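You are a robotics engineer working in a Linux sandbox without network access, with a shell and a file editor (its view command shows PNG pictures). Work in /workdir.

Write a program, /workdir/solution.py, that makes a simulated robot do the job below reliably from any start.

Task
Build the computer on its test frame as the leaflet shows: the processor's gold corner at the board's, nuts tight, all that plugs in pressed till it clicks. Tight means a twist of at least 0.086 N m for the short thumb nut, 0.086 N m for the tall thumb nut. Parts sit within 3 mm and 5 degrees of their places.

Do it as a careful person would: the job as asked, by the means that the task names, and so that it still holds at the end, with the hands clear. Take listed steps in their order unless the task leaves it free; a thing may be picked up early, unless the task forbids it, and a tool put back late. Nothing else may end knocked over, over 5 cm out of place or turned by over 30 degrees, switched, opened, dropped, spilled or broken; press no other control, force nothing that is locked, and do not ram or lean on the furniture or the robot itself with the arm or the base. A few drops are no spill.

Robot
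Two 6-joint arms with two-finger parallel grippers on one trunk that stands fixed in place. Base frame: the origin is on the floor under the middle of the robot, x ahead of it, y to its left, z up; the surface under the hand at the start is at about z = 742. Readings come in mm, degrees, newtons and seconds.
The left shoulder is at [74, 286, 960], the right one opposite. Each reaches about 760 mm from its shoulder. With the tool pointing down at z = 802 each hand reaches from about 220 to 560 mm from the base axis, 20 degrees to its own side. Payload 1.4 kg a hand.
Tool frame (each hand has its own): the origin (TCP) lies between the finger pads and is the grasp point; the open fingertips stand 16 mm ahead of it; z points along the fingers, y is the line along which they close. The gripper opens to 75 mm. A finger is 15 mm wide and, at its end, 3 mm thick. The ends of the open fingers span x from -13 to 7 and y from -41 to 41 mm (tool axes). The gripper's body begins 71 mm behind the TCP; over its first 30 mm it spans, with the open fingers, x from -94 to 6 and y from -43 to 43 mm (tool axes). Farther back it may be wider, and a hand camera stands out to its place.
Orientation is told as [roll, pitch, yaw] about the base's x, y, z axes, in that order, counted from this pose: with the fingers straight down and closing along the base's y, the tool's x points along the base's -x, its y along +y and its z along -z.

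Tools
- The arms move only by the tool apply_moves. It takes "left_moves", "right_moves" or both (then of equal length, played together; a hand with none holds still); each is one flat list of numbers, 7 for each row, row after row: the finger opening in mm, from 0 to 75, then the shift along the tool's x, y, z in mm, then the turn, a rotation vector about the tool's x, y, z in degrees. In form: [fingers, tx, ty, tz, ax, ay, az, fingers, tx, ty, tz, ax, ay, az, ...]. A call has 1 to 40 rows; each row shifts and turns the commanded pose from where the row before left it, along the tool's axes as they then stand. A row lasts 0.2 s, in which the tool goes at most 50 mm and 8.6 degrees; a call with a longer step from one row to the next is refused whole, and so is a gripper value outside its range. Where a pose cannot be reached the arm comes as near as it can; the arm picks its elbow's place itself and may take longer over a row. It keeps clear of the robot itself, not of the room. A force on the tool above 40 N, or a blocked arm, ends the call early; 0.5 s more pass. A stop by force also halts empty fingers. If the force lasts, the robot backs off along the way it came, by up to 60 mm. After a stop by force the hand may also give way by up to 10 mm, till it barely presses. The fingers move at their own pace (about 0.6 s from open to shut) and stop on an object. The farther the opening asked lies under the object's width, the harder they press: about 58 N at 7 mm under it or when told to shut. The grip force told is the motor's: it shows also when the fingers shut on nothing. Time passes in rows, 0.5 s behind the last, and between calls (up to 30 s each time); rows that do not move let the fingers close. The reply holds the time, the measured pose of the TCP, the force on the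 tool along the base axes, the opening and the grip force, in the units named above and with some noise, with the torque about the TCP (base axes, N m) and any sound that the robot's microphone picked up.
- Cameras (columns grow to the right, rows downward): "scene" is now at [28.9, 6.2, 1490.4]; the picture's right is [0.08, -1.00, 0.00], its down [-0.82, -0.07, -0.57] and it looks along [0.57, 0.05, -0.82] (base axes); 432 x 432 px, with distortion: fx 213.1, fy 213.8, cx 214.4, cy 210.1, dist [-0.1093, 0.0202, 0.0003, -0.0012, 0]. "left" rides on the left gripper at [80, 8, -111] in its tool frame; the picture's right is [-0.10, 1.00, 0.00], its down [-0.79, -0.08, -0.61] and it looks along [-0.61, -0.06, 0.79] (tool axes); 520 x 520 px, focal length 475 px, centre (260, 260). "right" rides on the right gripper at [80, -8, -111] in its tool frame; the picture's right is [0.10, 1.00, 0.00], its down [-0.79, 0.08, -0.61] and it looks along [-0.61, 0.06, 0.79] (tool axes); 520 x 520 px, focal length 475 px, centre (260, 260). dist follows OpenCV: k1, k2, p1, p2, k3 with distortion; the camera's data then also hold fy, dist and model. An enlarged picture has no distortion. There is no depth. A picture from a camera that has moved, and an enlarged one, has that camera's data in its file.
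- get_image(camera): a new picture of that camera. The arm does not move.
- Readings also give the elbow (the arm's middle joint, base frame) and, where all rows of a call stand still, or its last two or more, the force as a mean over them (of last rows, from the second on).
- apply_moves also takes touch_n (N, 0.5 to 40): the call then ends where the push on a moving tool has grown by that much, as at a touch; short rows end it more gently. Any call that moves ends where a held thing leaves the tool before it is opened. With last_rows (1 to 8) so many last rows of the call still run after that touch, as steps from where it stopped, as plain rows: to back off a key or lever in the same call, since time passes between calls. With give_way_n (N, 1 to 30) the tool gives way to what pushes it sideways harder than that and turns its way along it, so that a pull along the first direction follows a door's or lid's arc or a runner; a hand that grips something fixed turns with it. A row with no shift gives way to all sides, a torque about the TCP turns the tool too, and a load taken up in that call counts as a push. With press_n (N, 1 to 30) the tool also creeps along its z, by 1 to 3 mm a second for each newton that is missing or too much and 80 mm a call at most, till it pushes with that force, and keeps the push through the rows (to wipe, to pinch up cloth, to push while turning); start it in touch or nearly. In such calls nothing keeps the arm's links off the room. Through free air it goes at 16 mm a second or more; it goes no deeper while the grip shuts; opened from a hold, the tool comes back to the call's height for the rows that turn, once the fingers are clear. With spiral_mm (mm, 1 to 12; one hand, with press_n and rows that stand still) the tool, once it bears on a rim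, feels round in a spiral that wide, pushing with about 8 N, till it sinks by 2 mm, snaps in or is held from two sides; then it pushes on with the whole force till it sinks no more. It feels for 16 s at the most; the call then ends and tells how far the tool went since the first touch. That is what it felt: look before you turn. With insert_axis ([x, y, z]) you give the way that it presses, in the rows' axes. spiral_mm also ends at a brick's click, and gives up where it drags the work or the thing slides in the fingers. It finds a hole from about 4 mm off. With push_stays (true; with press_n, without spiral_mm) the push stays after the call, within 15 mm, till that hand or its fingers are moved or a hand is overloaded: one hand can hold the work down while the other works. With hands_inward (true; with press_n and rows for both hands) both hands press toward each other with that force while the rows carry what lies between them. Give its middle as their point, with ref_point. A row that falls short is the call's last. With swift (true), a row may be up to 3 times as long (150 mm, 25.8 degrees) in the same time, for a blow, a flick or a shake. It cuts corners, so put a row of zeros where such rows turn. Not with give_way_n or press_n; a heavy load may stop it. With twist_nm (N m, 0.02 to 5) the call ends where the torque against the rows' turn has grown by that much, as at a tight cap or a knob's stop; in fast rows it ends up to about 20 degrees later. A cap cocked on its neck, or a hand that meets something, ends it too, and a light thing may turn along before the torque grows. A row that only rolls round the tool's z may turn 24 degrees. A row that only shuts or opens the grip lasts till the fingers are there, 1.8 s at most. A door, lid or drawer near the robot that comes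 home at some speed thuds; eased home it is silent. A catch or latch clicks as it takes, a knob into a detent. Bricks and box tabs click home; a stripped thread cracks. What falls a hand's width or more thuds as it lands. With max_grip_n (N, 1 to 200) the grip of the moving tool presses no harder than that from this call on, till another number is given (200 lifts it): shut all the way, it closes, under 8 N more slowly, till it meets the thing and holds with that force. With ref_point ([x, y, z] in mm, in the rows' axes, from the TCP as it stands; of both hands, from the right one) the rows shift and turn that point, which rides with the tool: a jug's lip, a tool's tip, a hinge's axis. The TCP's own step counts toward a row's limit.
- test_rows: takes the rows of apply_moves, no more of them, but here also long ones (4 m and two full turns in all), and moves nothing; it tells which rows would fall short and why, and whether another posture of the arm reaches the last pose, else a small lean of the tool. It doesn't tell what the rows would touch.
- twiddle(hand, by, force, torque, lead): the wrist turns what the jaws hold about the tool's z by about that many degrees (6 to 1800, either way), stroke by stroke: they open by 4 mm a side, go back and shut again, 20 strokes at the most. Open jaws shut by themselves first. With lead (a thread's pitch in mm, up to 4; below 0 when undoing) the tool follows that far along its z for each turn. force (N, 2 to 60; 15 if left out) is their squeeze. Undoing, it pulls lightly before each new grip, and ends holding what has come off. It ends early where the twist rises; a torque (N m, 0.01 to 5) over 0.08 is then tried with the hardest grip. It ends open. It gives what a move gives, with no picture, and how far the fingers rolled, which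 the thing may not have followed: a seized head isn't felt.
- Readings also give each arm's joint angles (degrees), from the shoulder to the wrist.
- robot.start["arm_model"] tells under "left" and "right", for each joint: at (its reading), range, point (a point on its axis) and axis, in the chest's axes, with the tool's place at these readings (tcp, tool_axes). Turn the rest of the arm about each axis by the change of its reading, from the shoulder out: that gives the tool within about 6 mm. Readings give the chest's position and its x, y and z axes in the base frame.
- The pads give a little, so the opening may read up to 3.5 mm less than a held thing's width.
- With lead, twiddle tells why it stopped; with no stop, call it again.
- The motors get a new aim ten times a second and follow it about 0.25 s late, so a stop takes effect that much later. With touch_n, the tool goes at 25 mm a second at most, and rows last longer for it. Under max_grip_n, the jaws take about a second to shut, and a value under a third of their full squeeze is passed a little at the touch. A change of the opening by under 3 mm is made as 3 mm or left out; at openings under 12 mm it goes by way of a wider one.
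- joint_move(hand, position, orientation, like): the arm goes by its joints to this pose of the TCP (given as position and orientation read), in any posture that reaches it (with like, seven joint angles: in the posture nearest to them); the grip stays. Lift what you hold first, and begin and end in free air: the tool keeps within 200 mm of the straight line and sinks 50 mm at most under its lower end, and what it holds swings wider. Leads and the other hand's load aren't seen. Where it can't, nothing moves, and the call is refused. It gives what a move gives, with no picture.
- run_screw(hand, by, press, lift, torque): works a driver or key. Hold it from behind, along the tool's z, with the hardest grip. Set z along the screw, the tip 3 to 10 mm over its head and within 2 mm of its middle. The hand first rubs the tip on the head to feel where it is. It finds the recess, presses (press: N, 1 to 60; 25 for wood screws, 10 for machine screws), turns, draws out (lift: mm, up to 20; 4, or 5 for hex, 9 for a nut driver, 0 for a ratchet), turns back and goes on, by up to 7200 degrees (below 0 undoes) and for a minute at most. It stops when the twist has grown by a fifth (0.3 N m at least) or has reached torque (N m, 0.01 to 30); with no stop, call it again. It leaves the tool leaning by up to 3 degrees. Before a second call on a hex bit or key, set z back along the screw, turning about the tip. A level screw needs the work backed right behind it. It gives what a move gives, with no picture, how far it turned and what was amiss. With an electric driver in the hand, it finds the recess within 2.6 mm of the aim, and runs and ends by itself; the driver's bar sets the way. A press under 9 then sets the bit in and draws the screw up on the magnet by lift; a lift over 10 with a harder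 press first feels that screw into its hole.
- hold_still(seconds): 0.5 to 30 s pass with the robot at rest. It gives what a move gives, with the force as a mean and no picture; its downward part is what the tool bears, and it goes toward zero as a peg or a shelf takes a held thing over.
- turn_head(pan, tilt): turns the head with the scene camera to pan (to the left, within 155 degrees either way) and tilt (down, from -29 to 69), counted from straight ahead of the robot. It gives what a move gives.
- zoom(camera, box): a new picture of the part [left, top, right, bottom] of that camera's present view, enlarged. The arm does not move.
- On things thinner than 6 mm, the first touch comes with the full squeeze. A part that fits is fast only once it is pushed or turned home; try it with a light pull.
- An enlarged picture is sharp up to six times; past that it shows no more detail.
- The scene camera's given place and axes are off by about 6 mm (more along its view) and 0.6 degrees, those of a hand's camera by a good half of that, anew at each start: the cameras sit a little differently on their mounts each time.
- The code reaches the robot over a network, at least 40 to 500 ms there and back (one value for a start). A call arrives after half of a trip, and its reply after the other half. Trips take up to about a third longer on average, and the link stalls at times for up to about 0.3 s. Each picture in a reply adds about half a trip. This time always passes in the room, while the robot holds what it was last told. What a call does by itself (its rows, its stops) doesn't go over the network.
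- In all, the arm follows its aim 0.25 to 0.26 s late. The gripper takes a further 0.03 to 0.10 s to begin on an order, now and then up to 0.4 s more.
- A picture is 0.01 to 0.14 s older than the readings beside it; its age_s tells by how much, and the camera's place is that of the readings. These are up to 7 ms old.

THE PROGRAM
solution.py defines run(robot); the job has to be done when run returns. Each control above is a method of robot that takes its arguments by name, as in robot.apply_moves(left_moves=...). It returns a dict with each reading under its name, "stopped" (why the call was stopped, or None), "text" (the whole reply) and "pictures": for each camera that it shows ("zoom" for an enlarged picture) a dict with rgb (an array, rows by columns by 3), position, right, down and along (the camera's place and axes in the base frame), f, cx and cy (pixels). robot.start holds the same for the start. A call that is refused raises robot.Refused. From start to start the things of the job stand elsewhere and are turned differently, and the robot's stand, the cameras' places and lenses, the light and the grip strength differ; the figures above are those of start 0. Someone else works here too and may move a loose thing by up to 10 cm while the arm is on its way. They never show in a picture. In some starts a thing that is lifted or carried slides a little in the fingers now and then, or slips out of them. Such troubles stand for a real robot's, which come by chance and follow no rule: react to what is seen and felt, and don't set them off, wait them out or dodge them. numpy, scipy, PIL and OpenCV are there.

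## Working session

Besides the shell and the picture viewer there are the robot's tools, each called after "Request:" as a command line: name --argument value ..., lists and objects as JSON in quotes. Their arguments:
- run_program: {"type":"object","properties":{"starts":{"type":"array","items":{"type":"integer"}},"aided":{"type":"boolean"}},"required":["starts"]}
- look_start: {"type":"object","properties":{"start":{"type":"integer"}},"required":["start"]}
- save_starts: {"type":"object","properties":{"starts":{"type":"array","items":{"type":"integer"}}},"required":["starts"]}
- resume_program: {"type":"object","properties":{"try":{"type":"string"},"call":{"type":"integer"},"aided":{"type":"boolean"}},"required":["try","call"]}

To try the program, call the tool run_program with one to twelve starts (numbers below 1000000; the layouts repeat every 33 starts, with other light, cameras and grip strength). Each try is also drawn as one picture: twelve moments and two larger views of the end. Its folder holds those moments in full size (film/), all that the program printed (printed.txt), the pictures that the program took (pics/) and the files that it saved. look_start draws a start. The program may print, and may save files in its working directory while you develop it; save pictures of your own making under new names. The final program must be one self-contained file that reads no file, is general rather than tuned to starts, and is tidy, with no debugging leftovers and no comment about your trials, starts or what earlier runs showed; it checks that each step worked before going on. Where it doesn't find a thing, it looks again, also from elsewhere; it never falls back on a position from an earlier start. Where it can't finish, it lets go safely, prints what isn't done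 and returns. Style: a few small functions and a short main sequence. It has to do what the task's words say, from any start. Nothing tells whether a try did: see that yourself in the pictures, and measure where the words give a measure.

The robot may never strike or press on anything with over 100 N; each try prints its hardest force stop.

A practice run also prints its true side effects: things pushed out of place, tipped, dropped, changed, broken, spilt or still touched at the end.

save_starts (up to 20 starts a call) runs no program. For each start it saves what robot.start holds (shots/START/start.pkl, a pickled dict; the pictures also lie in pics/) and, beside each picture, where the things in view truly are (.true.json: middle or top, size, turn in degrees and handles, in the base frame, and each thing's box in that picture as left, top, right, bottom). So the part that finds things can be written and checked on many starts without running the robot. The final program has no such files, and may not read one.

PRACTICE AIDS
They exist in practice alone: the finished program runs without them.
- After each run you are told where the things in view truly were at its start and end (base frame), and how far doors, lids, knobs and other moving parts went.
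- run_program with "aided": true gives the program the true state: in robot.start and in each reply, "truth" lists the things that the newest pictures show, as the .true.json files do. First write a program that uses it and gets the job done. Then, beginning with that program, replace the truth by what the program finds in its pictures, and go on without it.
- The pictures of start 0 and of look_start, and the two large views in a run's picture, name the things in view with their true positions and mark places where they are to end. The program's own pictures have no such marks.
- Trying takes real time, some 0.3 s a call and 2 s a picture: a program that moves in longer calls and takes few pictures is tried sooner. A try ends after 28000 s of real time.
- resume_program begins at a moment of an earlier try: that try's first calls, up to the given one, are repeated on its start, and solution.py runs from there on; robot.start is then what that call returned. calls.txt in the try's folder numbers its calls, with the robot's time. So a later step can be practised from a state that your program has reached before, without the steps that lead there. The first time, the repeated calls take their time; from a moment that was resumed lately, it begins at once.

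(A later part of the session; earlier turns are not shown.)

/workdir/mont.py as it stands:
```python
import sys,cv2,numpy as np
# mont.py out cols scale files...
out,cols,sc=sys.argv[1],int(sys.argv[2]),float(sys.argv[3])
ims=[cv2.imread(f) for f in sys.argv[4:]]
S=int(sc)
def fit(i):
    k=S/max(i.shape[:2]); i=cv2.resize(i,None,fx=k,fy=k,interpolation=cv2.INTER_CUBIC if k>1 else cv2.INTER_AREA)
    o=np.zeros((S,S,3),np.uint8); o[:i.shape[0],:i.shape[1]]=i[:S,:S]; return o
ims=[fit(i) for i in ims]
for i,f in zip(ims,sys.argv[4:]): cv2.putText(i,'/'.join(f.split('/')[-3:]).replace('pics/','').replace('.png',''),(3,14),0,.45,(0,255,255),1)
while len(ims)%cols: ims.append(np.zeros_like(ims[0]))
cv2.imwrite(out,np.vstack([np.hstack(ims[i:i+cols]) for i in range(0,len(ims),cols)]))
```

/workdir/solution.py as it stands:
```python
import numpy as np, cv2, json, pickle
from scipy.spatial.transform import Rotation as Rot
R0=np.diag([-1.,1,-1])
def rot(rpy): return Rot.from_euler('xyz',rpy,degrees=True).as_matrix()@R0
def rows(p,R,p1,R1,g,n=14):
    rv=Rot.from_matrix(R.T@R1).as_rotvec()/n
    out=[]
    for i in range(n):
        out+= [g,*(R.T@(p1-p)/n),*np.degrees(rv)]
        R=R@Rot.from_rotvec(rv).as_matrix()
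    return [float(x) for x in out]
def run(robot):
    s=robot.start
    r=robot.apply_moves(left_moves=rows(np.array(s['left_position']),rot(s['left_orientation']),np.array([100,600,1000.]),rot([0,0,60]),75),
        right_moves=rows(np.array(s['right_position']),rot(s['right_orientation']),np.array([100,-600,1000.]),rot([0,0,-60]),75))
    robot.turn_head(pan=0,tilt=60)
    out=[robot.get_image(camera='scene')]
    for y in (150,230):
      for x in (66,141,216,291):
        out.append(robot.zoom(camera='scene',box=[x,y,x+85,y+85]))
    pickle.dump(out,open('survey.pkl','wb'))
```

View /tmp/m.png

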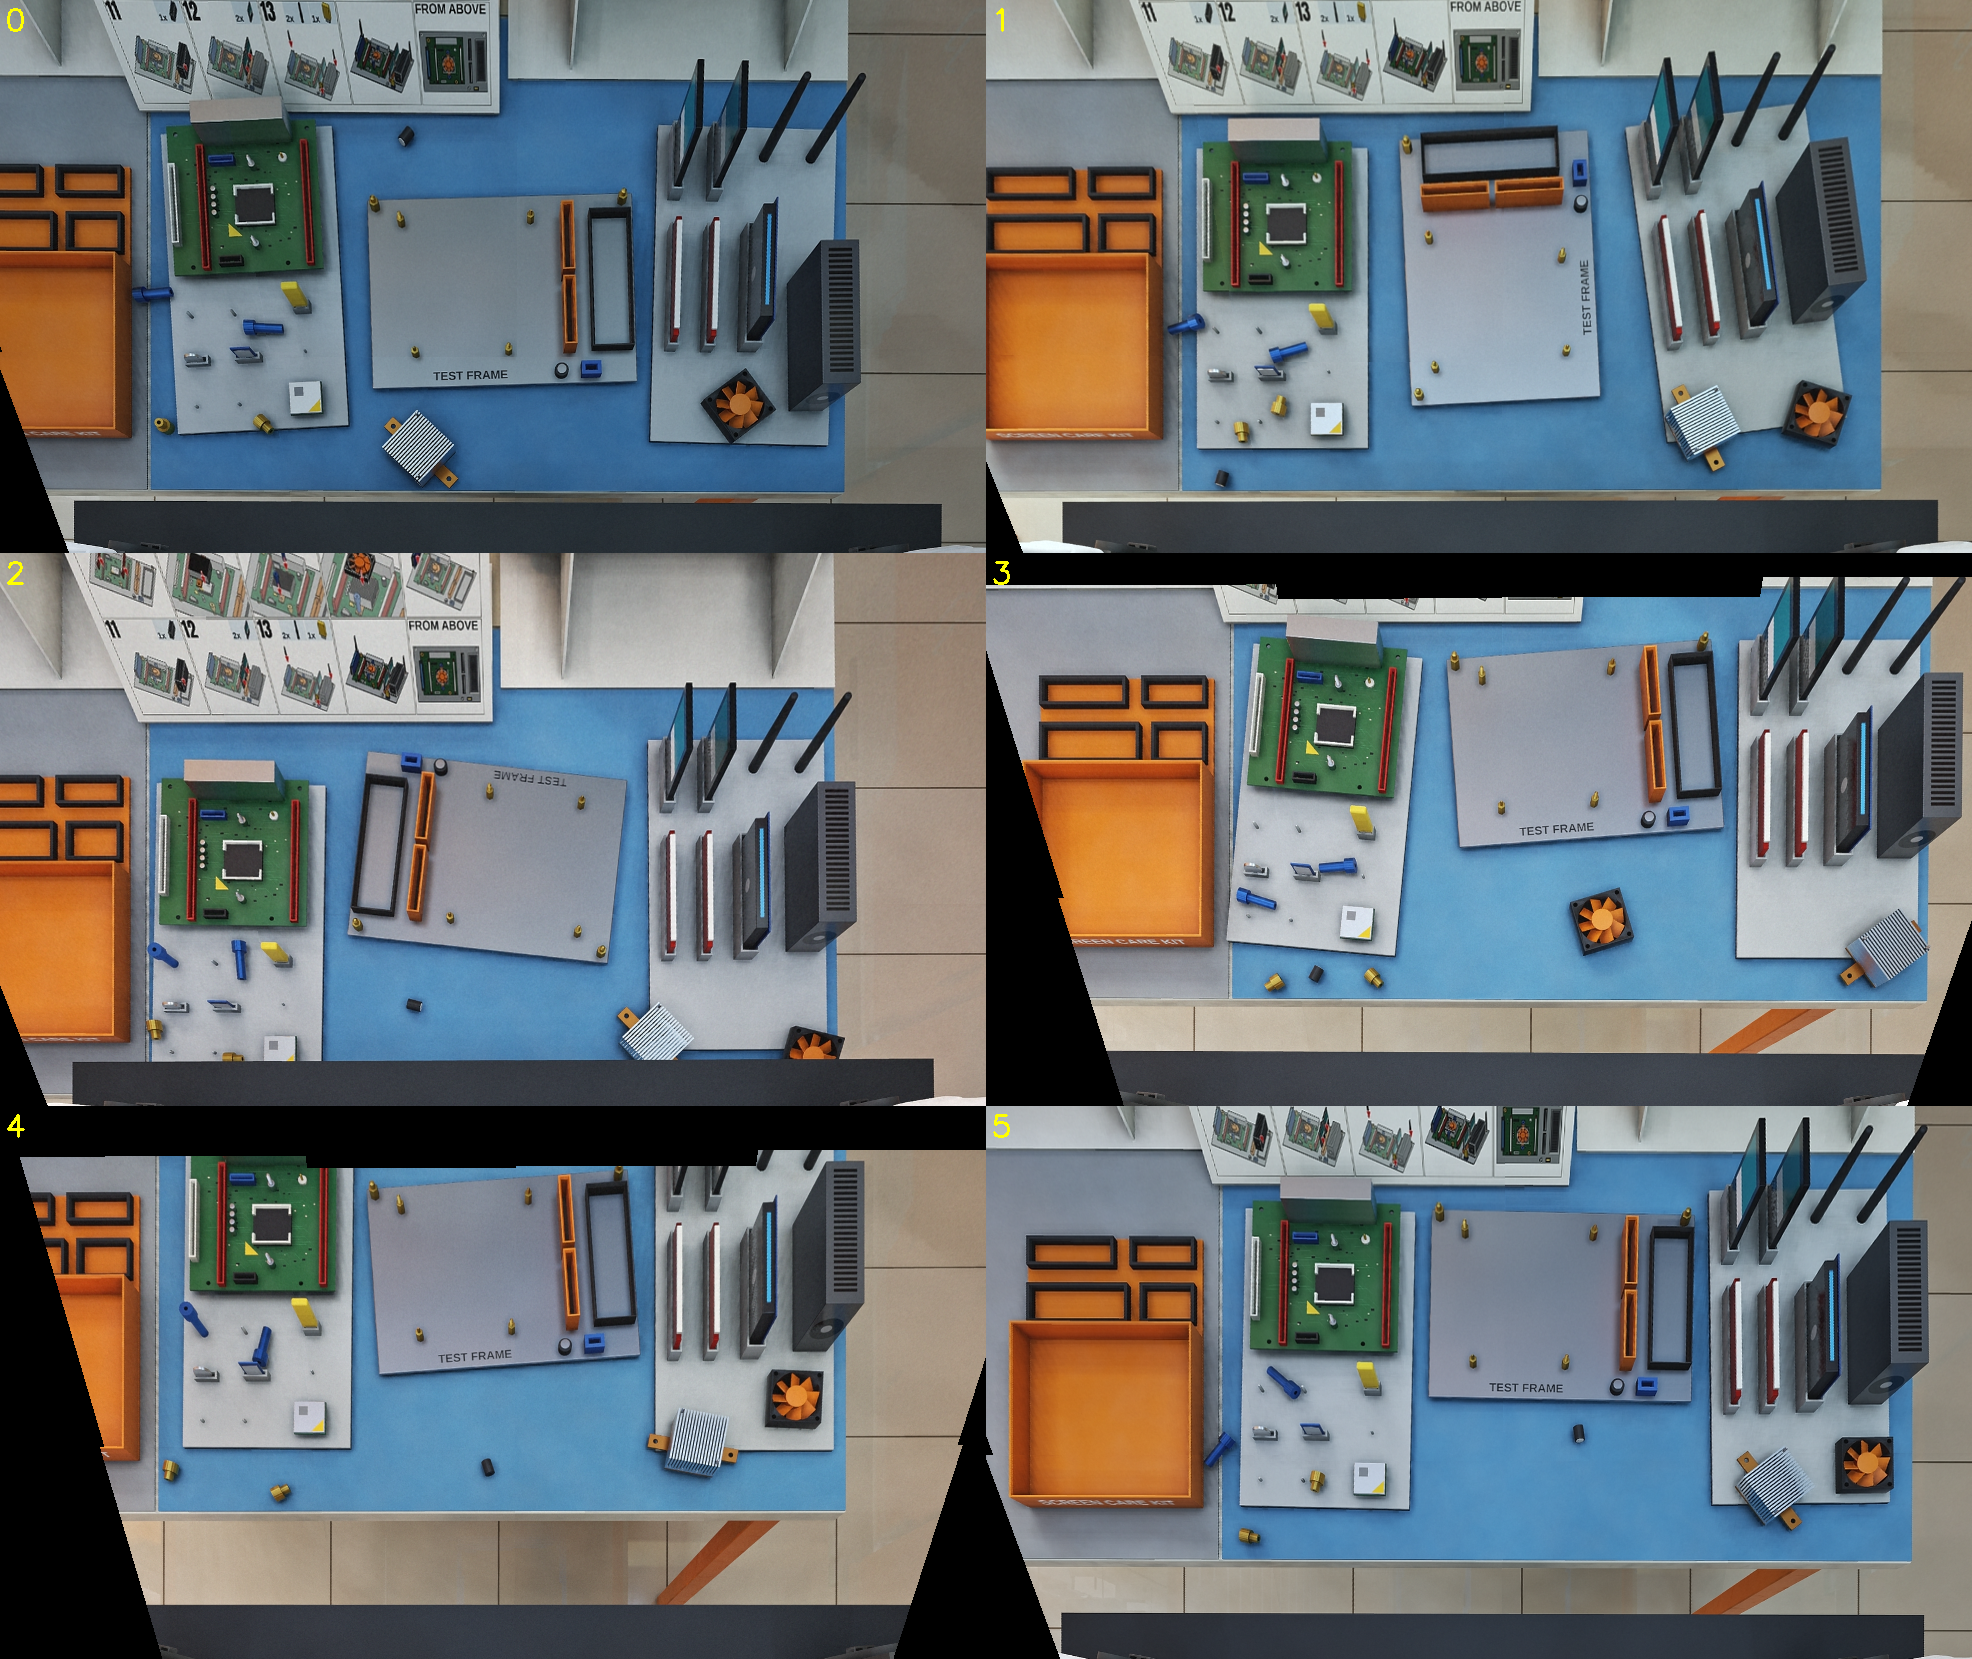

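View /tmp/m2.png

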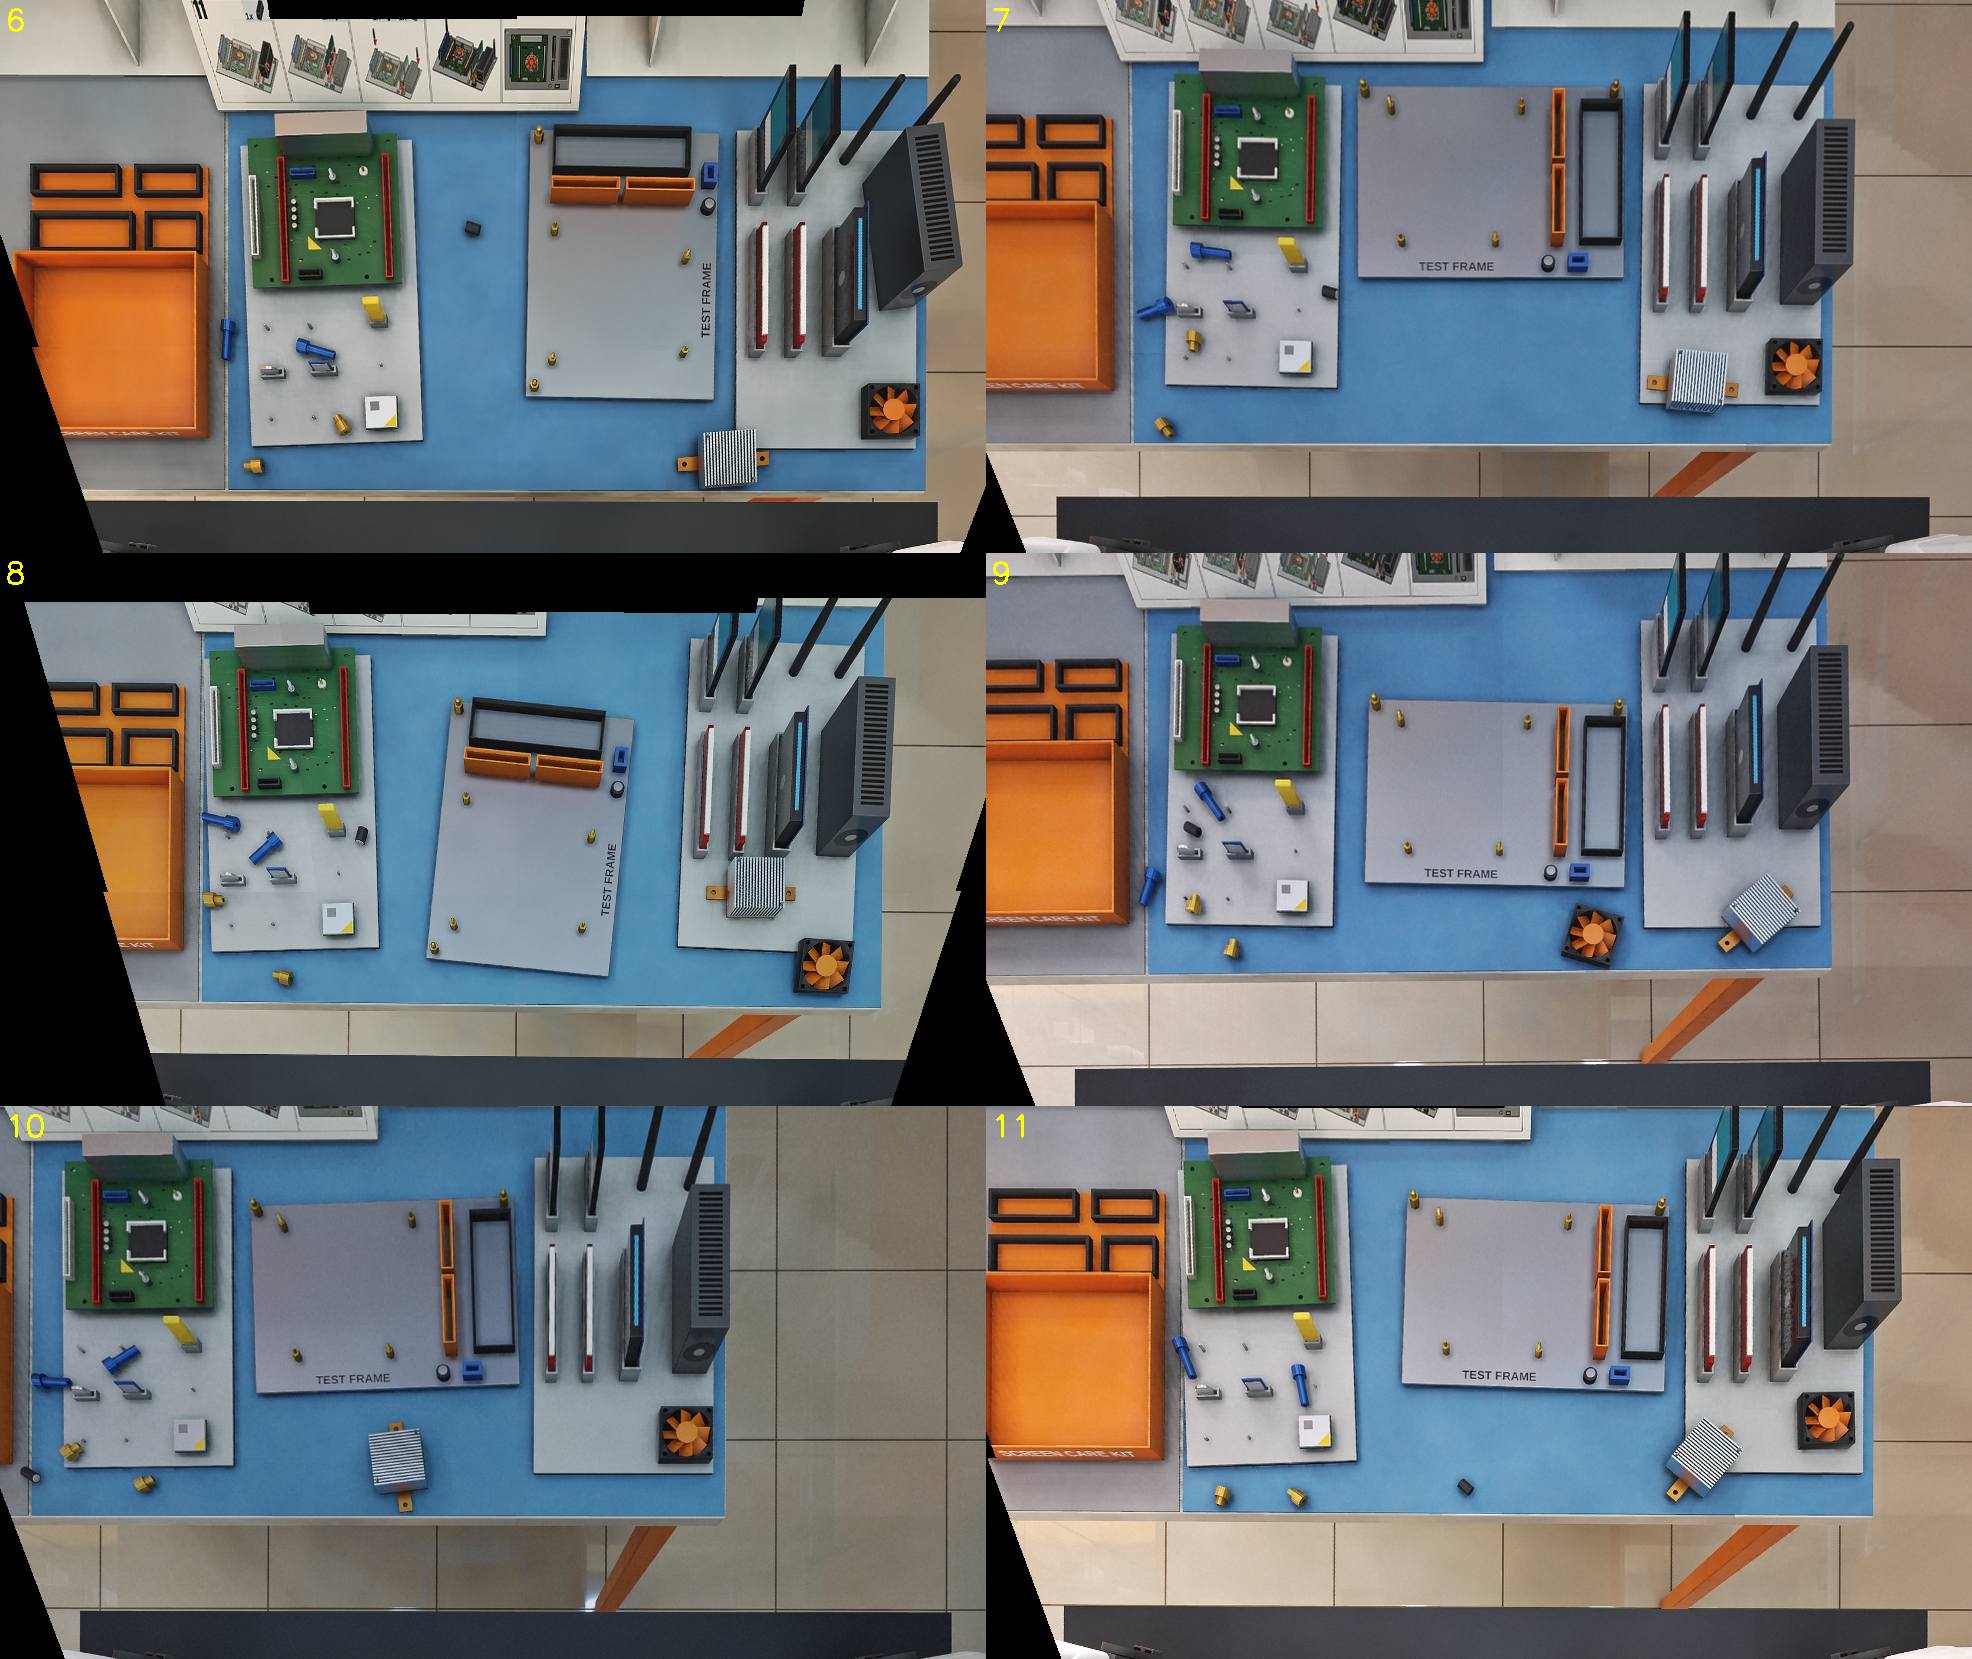

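```bash
cd /workdir
mkdir -p exp; cat > exp/base.py <<'E'
import numpy as np, cv2, json, pickle, time
from scipy.spatial.transform import Rotation as Rot
np.set_printoptions(precision=2,suppress=True,linewidth=200)
R0=np.diag([-1.,1,-1])
def rot(rpy): return Rot.from_euler('xyz',rpy,degrees=True).as_matrix()@R0
def rpy(R): return Rot.from_matrix(R@R0).as_euler('xyz',degrees=True)
def rv(v): return Rot.from_rotvec(v,degrees=True).as_matrix()
def lg(R): return Rot.from_matrix(R).as_rotvec(degrees=True)
def T(p=(0,0,0),R=np.eye(3)):
    M=np.eye(4); M[:3,:3]=R; M[:3,3]=p; return M
inv=np.linalg.inv
def ik(side,M):
    s=1 if side=='left' else -1
    x,z=M[:3,0],M[:3,2]
    W=M[:3,3]-166.4*z-44*x-[60,300*s,960]
    az=np.arctan2(W[1],W[0]); e=np.array([np.cos(az),np.sin(az),0]); n=np.array([-e[1],e[0],0])
    pitch=np.arctan2(z@e,z[2])%(2*np.pi); side_=np.arcsin(z@n)
    d=np.array([np.sin(pitch),np.cos(pitch)])
    r,h=np.array([W@e-20,W[2]])-73.8*d
    c=(r*r+h*h-264**2-252.2**2)/(2*264*252.2)
    if abs(c)>1: return None
    el=np.arccos(c); q2=np.arctan2(r,h)-np.arctan2(252.2*np.sin(el),264+252.2*c)
    q4=el+np.radians(13.76); q5=pitch-q2-q4
    k=np.cos(pitch)*e-np.sin(pitch)*np.array([0,0,1.])
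    roll=np.arctan2(np.cross(k,x)@z,k@x)
    return np.degrees([-s*az,q2,q4,q5,np.pi/2-s*side_,-s*roll])
class Arm:
    def __init__(s,robot,side,log):
        s.robot,s.side,s.log=robot,side,log; s.r=robot.start; s.cmd=s.read(); s.g=75
    def read(s): return T(s.r[s.side+'_position'],rot(s.r[s.side+'_orientation']))
    def rows(s,M,step=40,turn=8):
        A=s.cmd; d=M[:3,3]-A[:3,3]; w=lg(A[:3,:3].T@M[:3,:3])
        n=int(max(1,np.ceil(np.linalg.norm(d)/step),np.ceil(np.linalg.norm(w)/turn)))
        R=A[:3,:3]; out=[]
        for i in range(n):
            out+=[s.g,*(R.T@d/n),*(w/n)]; R=R@rv(w/n)
        s.cmd=M.copy(); return [float(x) for x in out]
    def call(s,name,**k):
        s.r=getattr(s.robot,name)(**k)
        s.log.append(dict(name=name,args=k,side=s.side,cmd=s.cmd.copy(),r=s.r)); return s.r
    def go(s,M,step=40,turn=8,wait=0,**k):
        return s.call('apply_moves',**{s.side+'_moves':s.rows(M,step,turn)+[s.g,0,0,0,0,0,0]*wait},**k)
    def by(s,d,**k): return s.go(T(d)@s.cmd,**k)
    def grip(s,g,**k):
        s.g=g; return s.go(s.cmd,**k)
    def pic(s): return s.call('get_image',camera=s.side)
    def zoom(s,box): return s.call('zoom',camera=s.side,box=[float(b) for b in box])
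    def show(s,tag=''):
        M=s.read(); r=s.r
        print(tag,'t',r['time_s'],'p',M[:3,3],'err',M[:3,3]-s.cmd[:3,3],lg(M[:3,:3]@s.cmd[:3,:3].T),'F',r[s.side+'_contact_force'],'g',r[s.side+'_finger_gap'],r[s.side+'_grip_force'],r['stopped'] or '')
def run(robot):
    log=[]; L,R=Arm(robot,'left',log),Arm(robot,'right',log)
    try: main(robot,L,R)
    finally: pickle.dump(log,open('log.pkl','wb'))
E
cat > exp/e1.py <<'E'
def main(robot,L,R):
    R.go(T([150,-560,1000],rot([0,0,-45])))
    L.go(T([430,100,850],rot([0,0,0]))); L.show(); print(ik('left',L.read()),L.r['left_joint angles'])
    for ax in range(3):
        p0=L.read()[:3,3]; o=[]
        for d in [1]*6+[-1]*8:
            L.by(np.eye(3)[ax]*d); o.append(L.read()[:3,3]-p0)
        print(np.array(o).T)
    L.show()
    L.call('hold_still',seconds=3); L.show()
    for p,o in [([430,100,850],[0,0,0]),([430,60,900],[0,0,0]),([400,60,900],[0,20,0]),([440,40,900],[0,0,-60]),([420,120,900],[0,0,40]),([450,20,900],[-20,0,-40]),([430,100,850],[0,-20,0]),([430,100,850],[0,0,0]),
        ([520,300,900],[0,0,0]),([500,300,860],[0,0,0]),([500,300,860],[0,0,60]),([500,300,860],[0,0,-60]),([470,300,900],[0,20,0]),([370,300,860],[0,0,0]),([370,300,860],[0,0,80]),([340,300,900],[0,25,0])]:
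        L.go(T(p,rot(o))); L.show(); L.pic()
        print('    ',ik('left',L.read())-np.delete(L.r['left_joint angles'],2))
        for b in ([60,0,320,260],[220,0,480,260]): L.zoom(b)
    L.go(T([150,560,1000],rot([0,0,45])))
    R.go(T([400,-300,1000],rot([0,0,0])))
    for p,o in [([430,-230,900],[0,0,0]),([430,-230,900],[0,0,-70]),([430,-260,900],[0,0,80]),([530,-270,940],[0,0,0]),([540,-250,920],[0,0,-70]),([540,-280,920],[0,0,70]),([320,-270,900],[0,0,0]),([430,-90,850],[0,0,0]),([430,-90,850],[0,0,80]),([300,80,850],[0,0,60])]:
        R.go(T(p,rot(o))); R.show(); R.pic()
        print('    ',ik('right',R.read())-np.delete(R.r['right_joint angles'],2))
        for b in ([40,0,300,260],[200,0,460,260]): R.zoom(b)
E
cat exp/base.py exp/e1.py > solution.py
```

```text
(no output)
```

Request:
run_program --starts '[0]' --aided true

```text
start 0: the program crashed; ended at 44 s after 47 calls; force stops 0; side effects: none; picture: runs/007_start0/film.png
truly, at the start (base frame, mm): test frame middle [434.0, 8.0, 758.0], turned -88.0 degrees; main board middle [531.0, 303.0, 779.0], turned -87.0 degrees; processor middle [304.0, 235.0, 758.0], turned 3.0 degrees; finned cooler middle [246.0, 104.0, 759.0], turned -43.0 degrees; power supply middle [370.0, -347.0, 788.0], turned -89.0 degrees; tall thumb nut middle [427.0, 414.0, 752.0], turned 89.0 degrees; memory module middle [434.0, -189.0, 766.0], turned -91.0 degrees; solid state drive middle [579.0, -192.0, 798.0], turned -91.0 degrees; aerial middle [592.0, -298.0, 802.0], turned -91.0 degrees; tall thumb nut middle [386.0, 284.0, 754.0], turned -167.0 degrees; memory module middle [433.0, -231.0, 766.0], turned -91.0 degrees; solid state drive middle [578.0, -237.0, 798.0], turned -91.0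 degrees; aerial middle [591.0, -353.0, 802.0], turned -91.0 degrees; graphics card middle [432.0, -278.0, 782.0], turned -91.0 degrees; cooler fan middle [298.0, -266.0, 755.0], turned -143.0 degrees; beeper middle [614.0, 121.0, 748.0], turned -38.0 degrees
truly, at the end (base frame, mm): test frame middle [434.0, 8.0, 758.0], turned -88.0 degrees; main board middle [531.0, 303.0, 779.0], turned -87.0 degrees; processor middle [304.0, 235.0, 758.0], turned 3.0 degrees; finned cooler middle [246.0, 104.0, 759.0], turned -43.0 degrees; power supply middle [370.0, -347.0, 788.0], turned -89.0 degrees; memory module middle [434.0, -189.0, 766.0], turned -91.0 degrees; solid state drive middle [579.0, -192.0, 798.0], turned -91.0 degrees; aerial middle [592.0, -298.0, 802.0], turned -91.0 degrees; tall thumb nut middle [386.0, 284.0, 754.0], turned -167.0 degrees; memory module middle [433.0, -231.0, 766.0], turned -91.0 degrees; solid state drive middle [578.0, -237.0, 798.0], turned -91.0 degrees; aerial middle [591.0, -353.0, 802.0], turned -91.0 degrees; graphics card middle [432.0, -278.0, 782.0], turned -91.0 degrees; cooler fan middle [298.0, -266.0, 755.0], turned -143.0 degrees; beeper middle [614.0, 121.0, 748.0], turned -38.0 degrees; boot stick middle [412.0, 241.0, 773.0], turned -87.0 degrees
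 t 4.2 p [428.4  99.8 852.1] err [-1.6 -0.2  2.1] [0.3 0.  0. ] F [-7.2, 3.9, -0.1] g 74.9 0.1 
[25.99 46.54 68.48 65.1  89.73 25.99] [26.0, 46.5, 0.0, 68.4, 65.2, 90.3, 26.0]
[[ 1.9  3.1  3.1  5.4  7.3  8.4  8.2  7.2  6.3  4.3  3.1  1.7  0.   0.3]
 [-1.7  0.1  0.1 -0.4 -0.7 -0.9 -0.5 -0.5 -0.4  0.3  0.8  1.1  1.4  1.5]
 [ 0.8  0.   0.1 -0.8  0.1 -0.9 -1.  -1.7 -2.1 -4.5 -4.6 -4.2 -4.8 -4.8]]
[[-0.4 -0.7 -1.  -1.2 -2.  -1.2 -1.8 -1.9 -1.8 -0.7 -0.9 -1.2 -0.7 -0.2]
 [ 1.   1.5  2.3  2.   3.   4.7  3.1  3.7  3.1  2.5  2.   1.4 -0.6 -1.3]
 [-0.1 -0.6 -0.4  0.3  0.6  0.3  0.6  0.6  0.4  1.5  1.5  1.6  2.9  3.3]]
[[-0.1 -0.6 -0.5  0.2 -0.3  0.9  1.2  0.9  0.8  0.8  1.1 -0.2 -0.2  0. ]
 [ 0.2 -0.6  0.1 -0.3 -0.6 -1.1 -1.  -0.7 -0.7 -0.6 -0.6 -0.8 -0.8 -0.6]
 [ 0.5  1.8  1.8  2.7  4.2  5.1  5.   4.2  4.1  3.7  3.2  1.4  0.2  0.3]]
 t 39.1 p [428.5  99.4 850.9] err [0.5 1.4 2.9] [ 0.2 -0.3 -0.2] F [-1.3, 1.8, -0.1] g 74.9 0.0 
 t 42.7 p [428.5  99.4 850.8] err [0.5 1.4 2.8] [ 0.2 -0.3 -0.2] F [-2.0, 1.2, 0.4] g 74.9 0.0 
 t 43.5 p [429.4 100.5 851.2] err [-0.6  0.5  1.2] [ 0.2 -0.3 -0.1] F [-2.2, 1.8, -0.3] g 74.9 0.0 
Traceback (most recent call last):
  File "solution.py", line 53, in run
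    try: main(robot,L,R)
         ~~~~^^^^^^^^^^^
  File "solution.py", line 68, in main
    print('    ',ik('left',L.read())-np.delete(L.r['left_joint angles'],2))
                           ~~~~~~^^
  File "solution.py", line 30, in read
    def read(s): return T(s.r[s.side+'_position'],rot(s.r[s.side+'_orientation']))
                          ~~~^^^^^^^^^^^^^^^^^^^^
KeyError: 'left_position'
```

```bash
cd /workdir; python3 - <<'E'
s=open('exp/base.py').read()
s=s.replace("""        s.r=getattr(s.robot,name)(**k)
        s.log.append(dict(name=name,args=k,side=s.side,cmd=s.cmd.copy(),r=s.r)); return s.r""","""        r=getattr(s.robot,name)(**k)
        if 'left_position' in r: s.r=r
        s.log.append(dict(name=name,args=k,side=s.side,cmd=s.cmd.copy(),r=r,state=s.r)); return r""")
s=s.replace("np.pi/2-s*side_","np.pi/2+s*side_")
open('exp/base.py','w').write(s)
s=open('exp/e1.py').read()
a=s.index('    for ax in'); b=s.index('    for p,o')
s=s[:a]+s[b:]
s=s.replace("L.show(); L.pic()","L.pic()").replace("R.show(); R.pic()","R.pic()").replace("print('    ',ik('left',L.read())-np.delete(L.r['left_joint angles'],2))","print(L.read()[:3,3]-L.cmd[:3,3],(ik('left',L.read())-np.delete(L.r['left_joint angles'],2)).round(1))").replace("print('    ',ik('right',R.read())-np.delete(R.r['right_joint angles'],2))","print(R.read()[:3,3]-R.cmd[:3,3],(ik('right',R.read())-np.delete(R.r['right_joint angles'],2)).round(1))")
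open('exp/e1.py','w').write(s)
E
cat exp/base.py exp/e1.py > solution.py
```

```text
(no output)
```

Request:
run_program --starts '[0]' --aided true

```text
start 0: the program ran to its end; ended at 80 s after 108 calls; force stops 0; side effects: none; picture: runs/008_start0/film.png
truly, at the start (base frame, mm): test frame middle [434.0, 8.0, 758.0], turned -88.0 degrees; main board middle [531.0, 303.0, 779.0], turned -87.0 degrees; processor middle [304.0, 235.0, 758.0], turned 3.0 degrees; finned cooler middle [246.0, 104.0, 759.0], turned -43.0 degrees; power supply middle [370.0, -347.0, 788.0], turned -89.0 degrees; tall thumb nut middle [427.0, 414.0, 752.0], turned 89.0 degrees; memory module middle [434.0, -189.0, 766.0], turned -91.0 degrees; solid state drive middle [579.0, -192.0, 798.0], turned -91.0 degrees; aerial middle [592.0, -298.0, 802.0], turned -91.0 degrees; tall thumb nut middle [386.0, 284.0, 754.0], turned -167.0 degrees; memory module middle [433.0, -231.0, 766.0], turned -91.0 degrees; solid state drive middle [578.0, -237.0, 798.0], turned -91.0 degrees; aerial middle [591.0, -353.0, 802.0], turned -91.0 degrees; graphics card middle [432.0, -278.0, 782.0], turned -91.0 degrees; cooler fan middle [298.0, -266.0, 755.0], turned -143.0 degrees; beeper middle [614.0, 121.0, 748.0], turned -38.0 degrees
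truly, at the end (base frame, mm): test frame middle [434.0, 8.0, 758.0], turned -88.0 degrees; main board middle [531.0, 303.0, 779.0], turned -87.0 degrees; processor middle [304.0, 235.0, 758.0], turned 3.0 degrees; finned cooler middle [246.0, 104.0, 759.0], turned -43.0 degrees; power supply middle [370.0, -347.0, 788.0], turned -89.0 degrees; tall thumb nut middle [427.0, 414.0, 752.0], turned 89.0 degrees; memory module middle [434.0, -189.0, 766.0], turned -91.0 degrees; solid state drive middle [579.0, -192.0, 798.0], turned -91.0 degrees; aerial middle [592.0, -298.0, 802.0], turned -91.0 degrees; tall thumb nut middle [386.0, 284.0, 754.0], turned -167.0 degrees; memory module middle [433.0, -231.0, 766.0], turned -91.0 degrees; solid state drive middle [578.0, -237.0, 798.0], turned -91.0 degrees; aerial middle [591.0, -353.0, 802.0], turned -91.0 degrees; graphics card middle [432.0, -278.0, 782.0], turned -91.0 degrees; clock cell middle [349.0, 364.0, 758.0], turned -87.0 degrees; wireless card middle [352.0, 303.0, 763.0], turned -87.0 degrees
 t 4.4 p [429.8  99.3 852.7] err [-0.2 -0.7  2.7] [ 0.1 -0.3  0. ] F [-11.5, 5.2, -1.2] g 74.9 0.1 
[25.95 46.5  68.38 64.9  90.22 25.95] [26.0, 46.5, 0.0, 68.3, 65.0, 90.2, 26.0]
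[ 0.7 -1.6  2.9] [ 0.1  0.1 -0.1  0.1  0.   0.1]
[-0.2  0.4  2.7] [-0.   0.1 -0.   0.   0.  -0. ]
[17.8  0.2  1. ] [ 0.   0.2 -0.4  0.2 -0.1 -0. ]
[17.6  0.   5.9] [-0.  -0.   0.1 -0.1 -0.1 -0. ]
[17.8  0.9  2. ] [-0.   0.  -0.1  0.   0.   0. ]
[15.   3.2  9.9] [-0.  -0.2  0.4 -0.2 -0.  -0. ]
[28.5 -0.9  3.7] [-0. -0.  0. -0. -0. -0.]
[28.2 -0.1  8.1] [ 0.  -0.  -0.   0.   0.   0.1]
[13.6  0.2 29. ] [-0.  -0.  -0.1  0.1  0.  -0. ]
[24.8  1.2 21.6] [-0.   0.   0.1 -0.1 -0.1 -0. ]
[24.5 -1.4 19.7] [-0.   0.1 -0.2  0.1 -0.  -0. ]
[24.1  1.  19.1] [ 0.1 -0.   0.1 -0.   0.1 -0. ]
[18.4  0.4  7.5] [ 0.  -0.   0.  -0.1  0.  -0. ]
[ 35.9  10.9 -21.3] [-0.   0.1 -0.1  0.1 -0.   0. ]
[ 34.2  10.4 -18.5] [-0.1  0.  -0.1  0.1 -0.  -0. ]
[ 23.7  17.3 -26.8] [ 0.   0.  -0.  -0.  -0.  -0.1]
[ 1.5 -1.1  2.4] [ 0.   0.1 -0.1  0.   0.1  0. ]
[ 0.2  0.8 -1.1] [ 0.   0.  -0.1  0.1  0.   0. ]
[ 1.2 -1.4 -0.8] [ 0.1  0.   0.  -0.1  0.  -0. ]
[-32.5   4.2 -10.9] [-0.  -0.1  0.1 -0.1 -0.1 -0. ]
[-42.4   6.7 -15.6] [ 0.   0.  -0.1  0.   0.   0. ]
[-30.5   7.  -16.4] [ 0.  -0.   0.1 -0.1 -0.   0. ]
[-12.6 -85.  -15.2] [-0.1  0.   0.1 -0.   0.1  0. ]
[-100.9  -56.6  -11.9] [-0.   0.   0.1 -0.  -0.  -0. ]
[-98.9 -56.9 -14.8] [-0.   0.  -0.1  0.  -0.1 -0. ]
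[ -83.6 -166.1  -14.3] [-0. -0. -0. -0. -0. -0.]
```

```bash
cd /workdir; cat > exp/u.py <<'E'
import sys; sys.path.insert(0,'/workdir/exp')
from base import *
KNOWN=('time_s','left_','right_','left joints','right joints','chest','head pan')
def extra(r): return [l for l in r['text'].split('\n') if not l.startswith(KNOWN)]
def load(run): return pickle.load(open(f'/workdir/runs/{run}/log.pkl','rb'))
E
python3 - <<'E'
import sys; sys.path.insert(0,'exp')
from u import *
for i,e in enumerate(load('008_start0')):
    if e['name']=='apply_moves' and extra(e['r']): print(i,e['cmd'][:3,3],rpy(e['cmd'][:3,:3]),ik(e['side'],e['cmd']),e['r'][e['side']+'_joint angles'],extra(e['r']))
E
python3 mont.py /tmp/m.png 4 480 $(ls runs/008_start0/pics/*_left.png | sed -n '2,17p')
```

```text
10 [400.  60. 900.] [ 0. 20.  0.] None [29.8, 55.9, 0.0, 41.7, 87.7, 87.2, 29.6] ['left hand out of reach, approached as far as the arm can: row 2 (row 2: joint 4 at its end (1 is at the shoulder); short by 8.0 mm and 7.0 degrees)']
50 [470. 300. 900.] [ 0. 20.  0.] None [1.0, 54.8, 0.0, 41.6, 87.0, 91.0, -6.9] ['left hand out of reach, approached as far as the arm can: row 8 (row 8: joint 4 at its end (1 is at the shoulder); short by 5.0 mm and 6.0 degrees)']
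80 [ 530. -270.  940.] [0. 0. 0.] None [6.3, 53.2, 0.0, 38.8, 87.6, 90.0, -18.8] ['right hand out of reach, approached as far as the arm can: row 8 (row 8: joint 4 at its end (1 is at the shoulder); short by 6.0 mm and 3.0 degrees)']
104 [300.  80. 850.] [ 0.  0. 60.] [57.93 57.06 49.73 73.21 90.   -2.07] [59.2, 15.3, 0.0, 121.9, 42.8, 90.1, -33.9] ["right hand out of reach, approached as far as the arm can: row 4 (row 4: the arm would meet the robot's body; short by 13.0 mm and 1.0 degrees)"]
```

View /tmp/m.png

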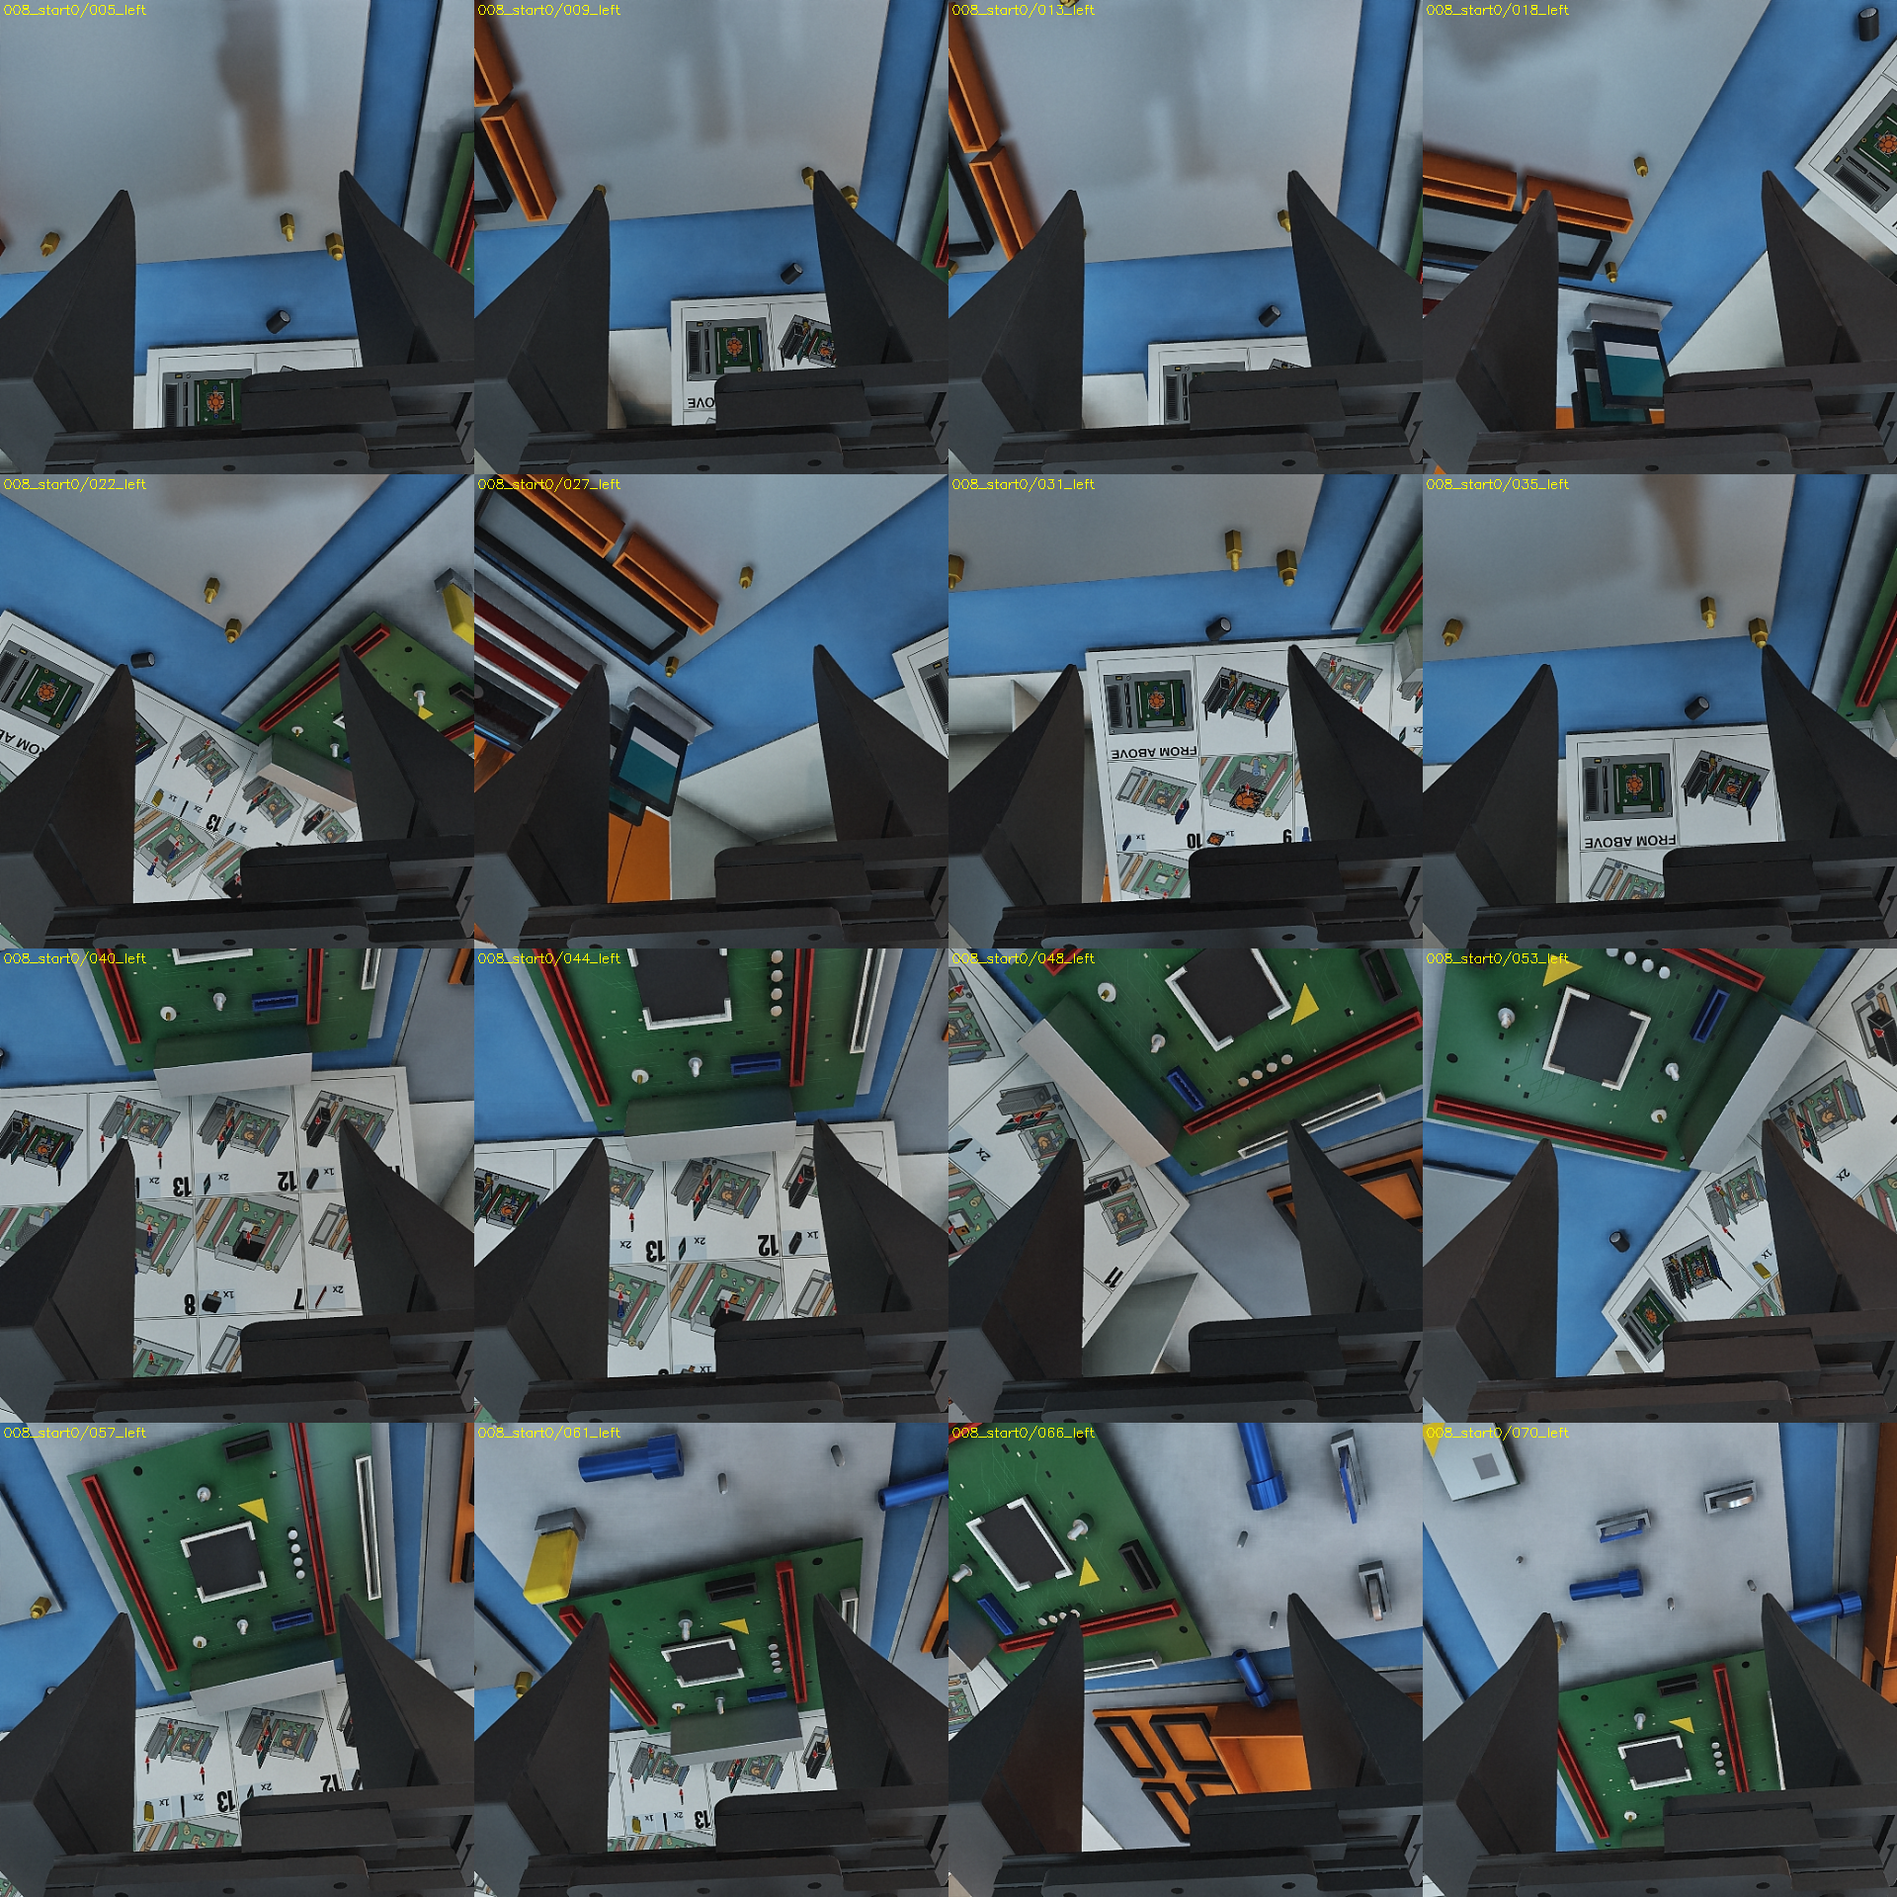

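```bash
cd /workdir; python3 mont.py /tmp/m.png 4 480 $(ls runs/008_start0/pics/*_right.png | sed -n '2,11p') runs/008_start0/pics/0{71,72}_zoom.png
```

```text
(no output)
```

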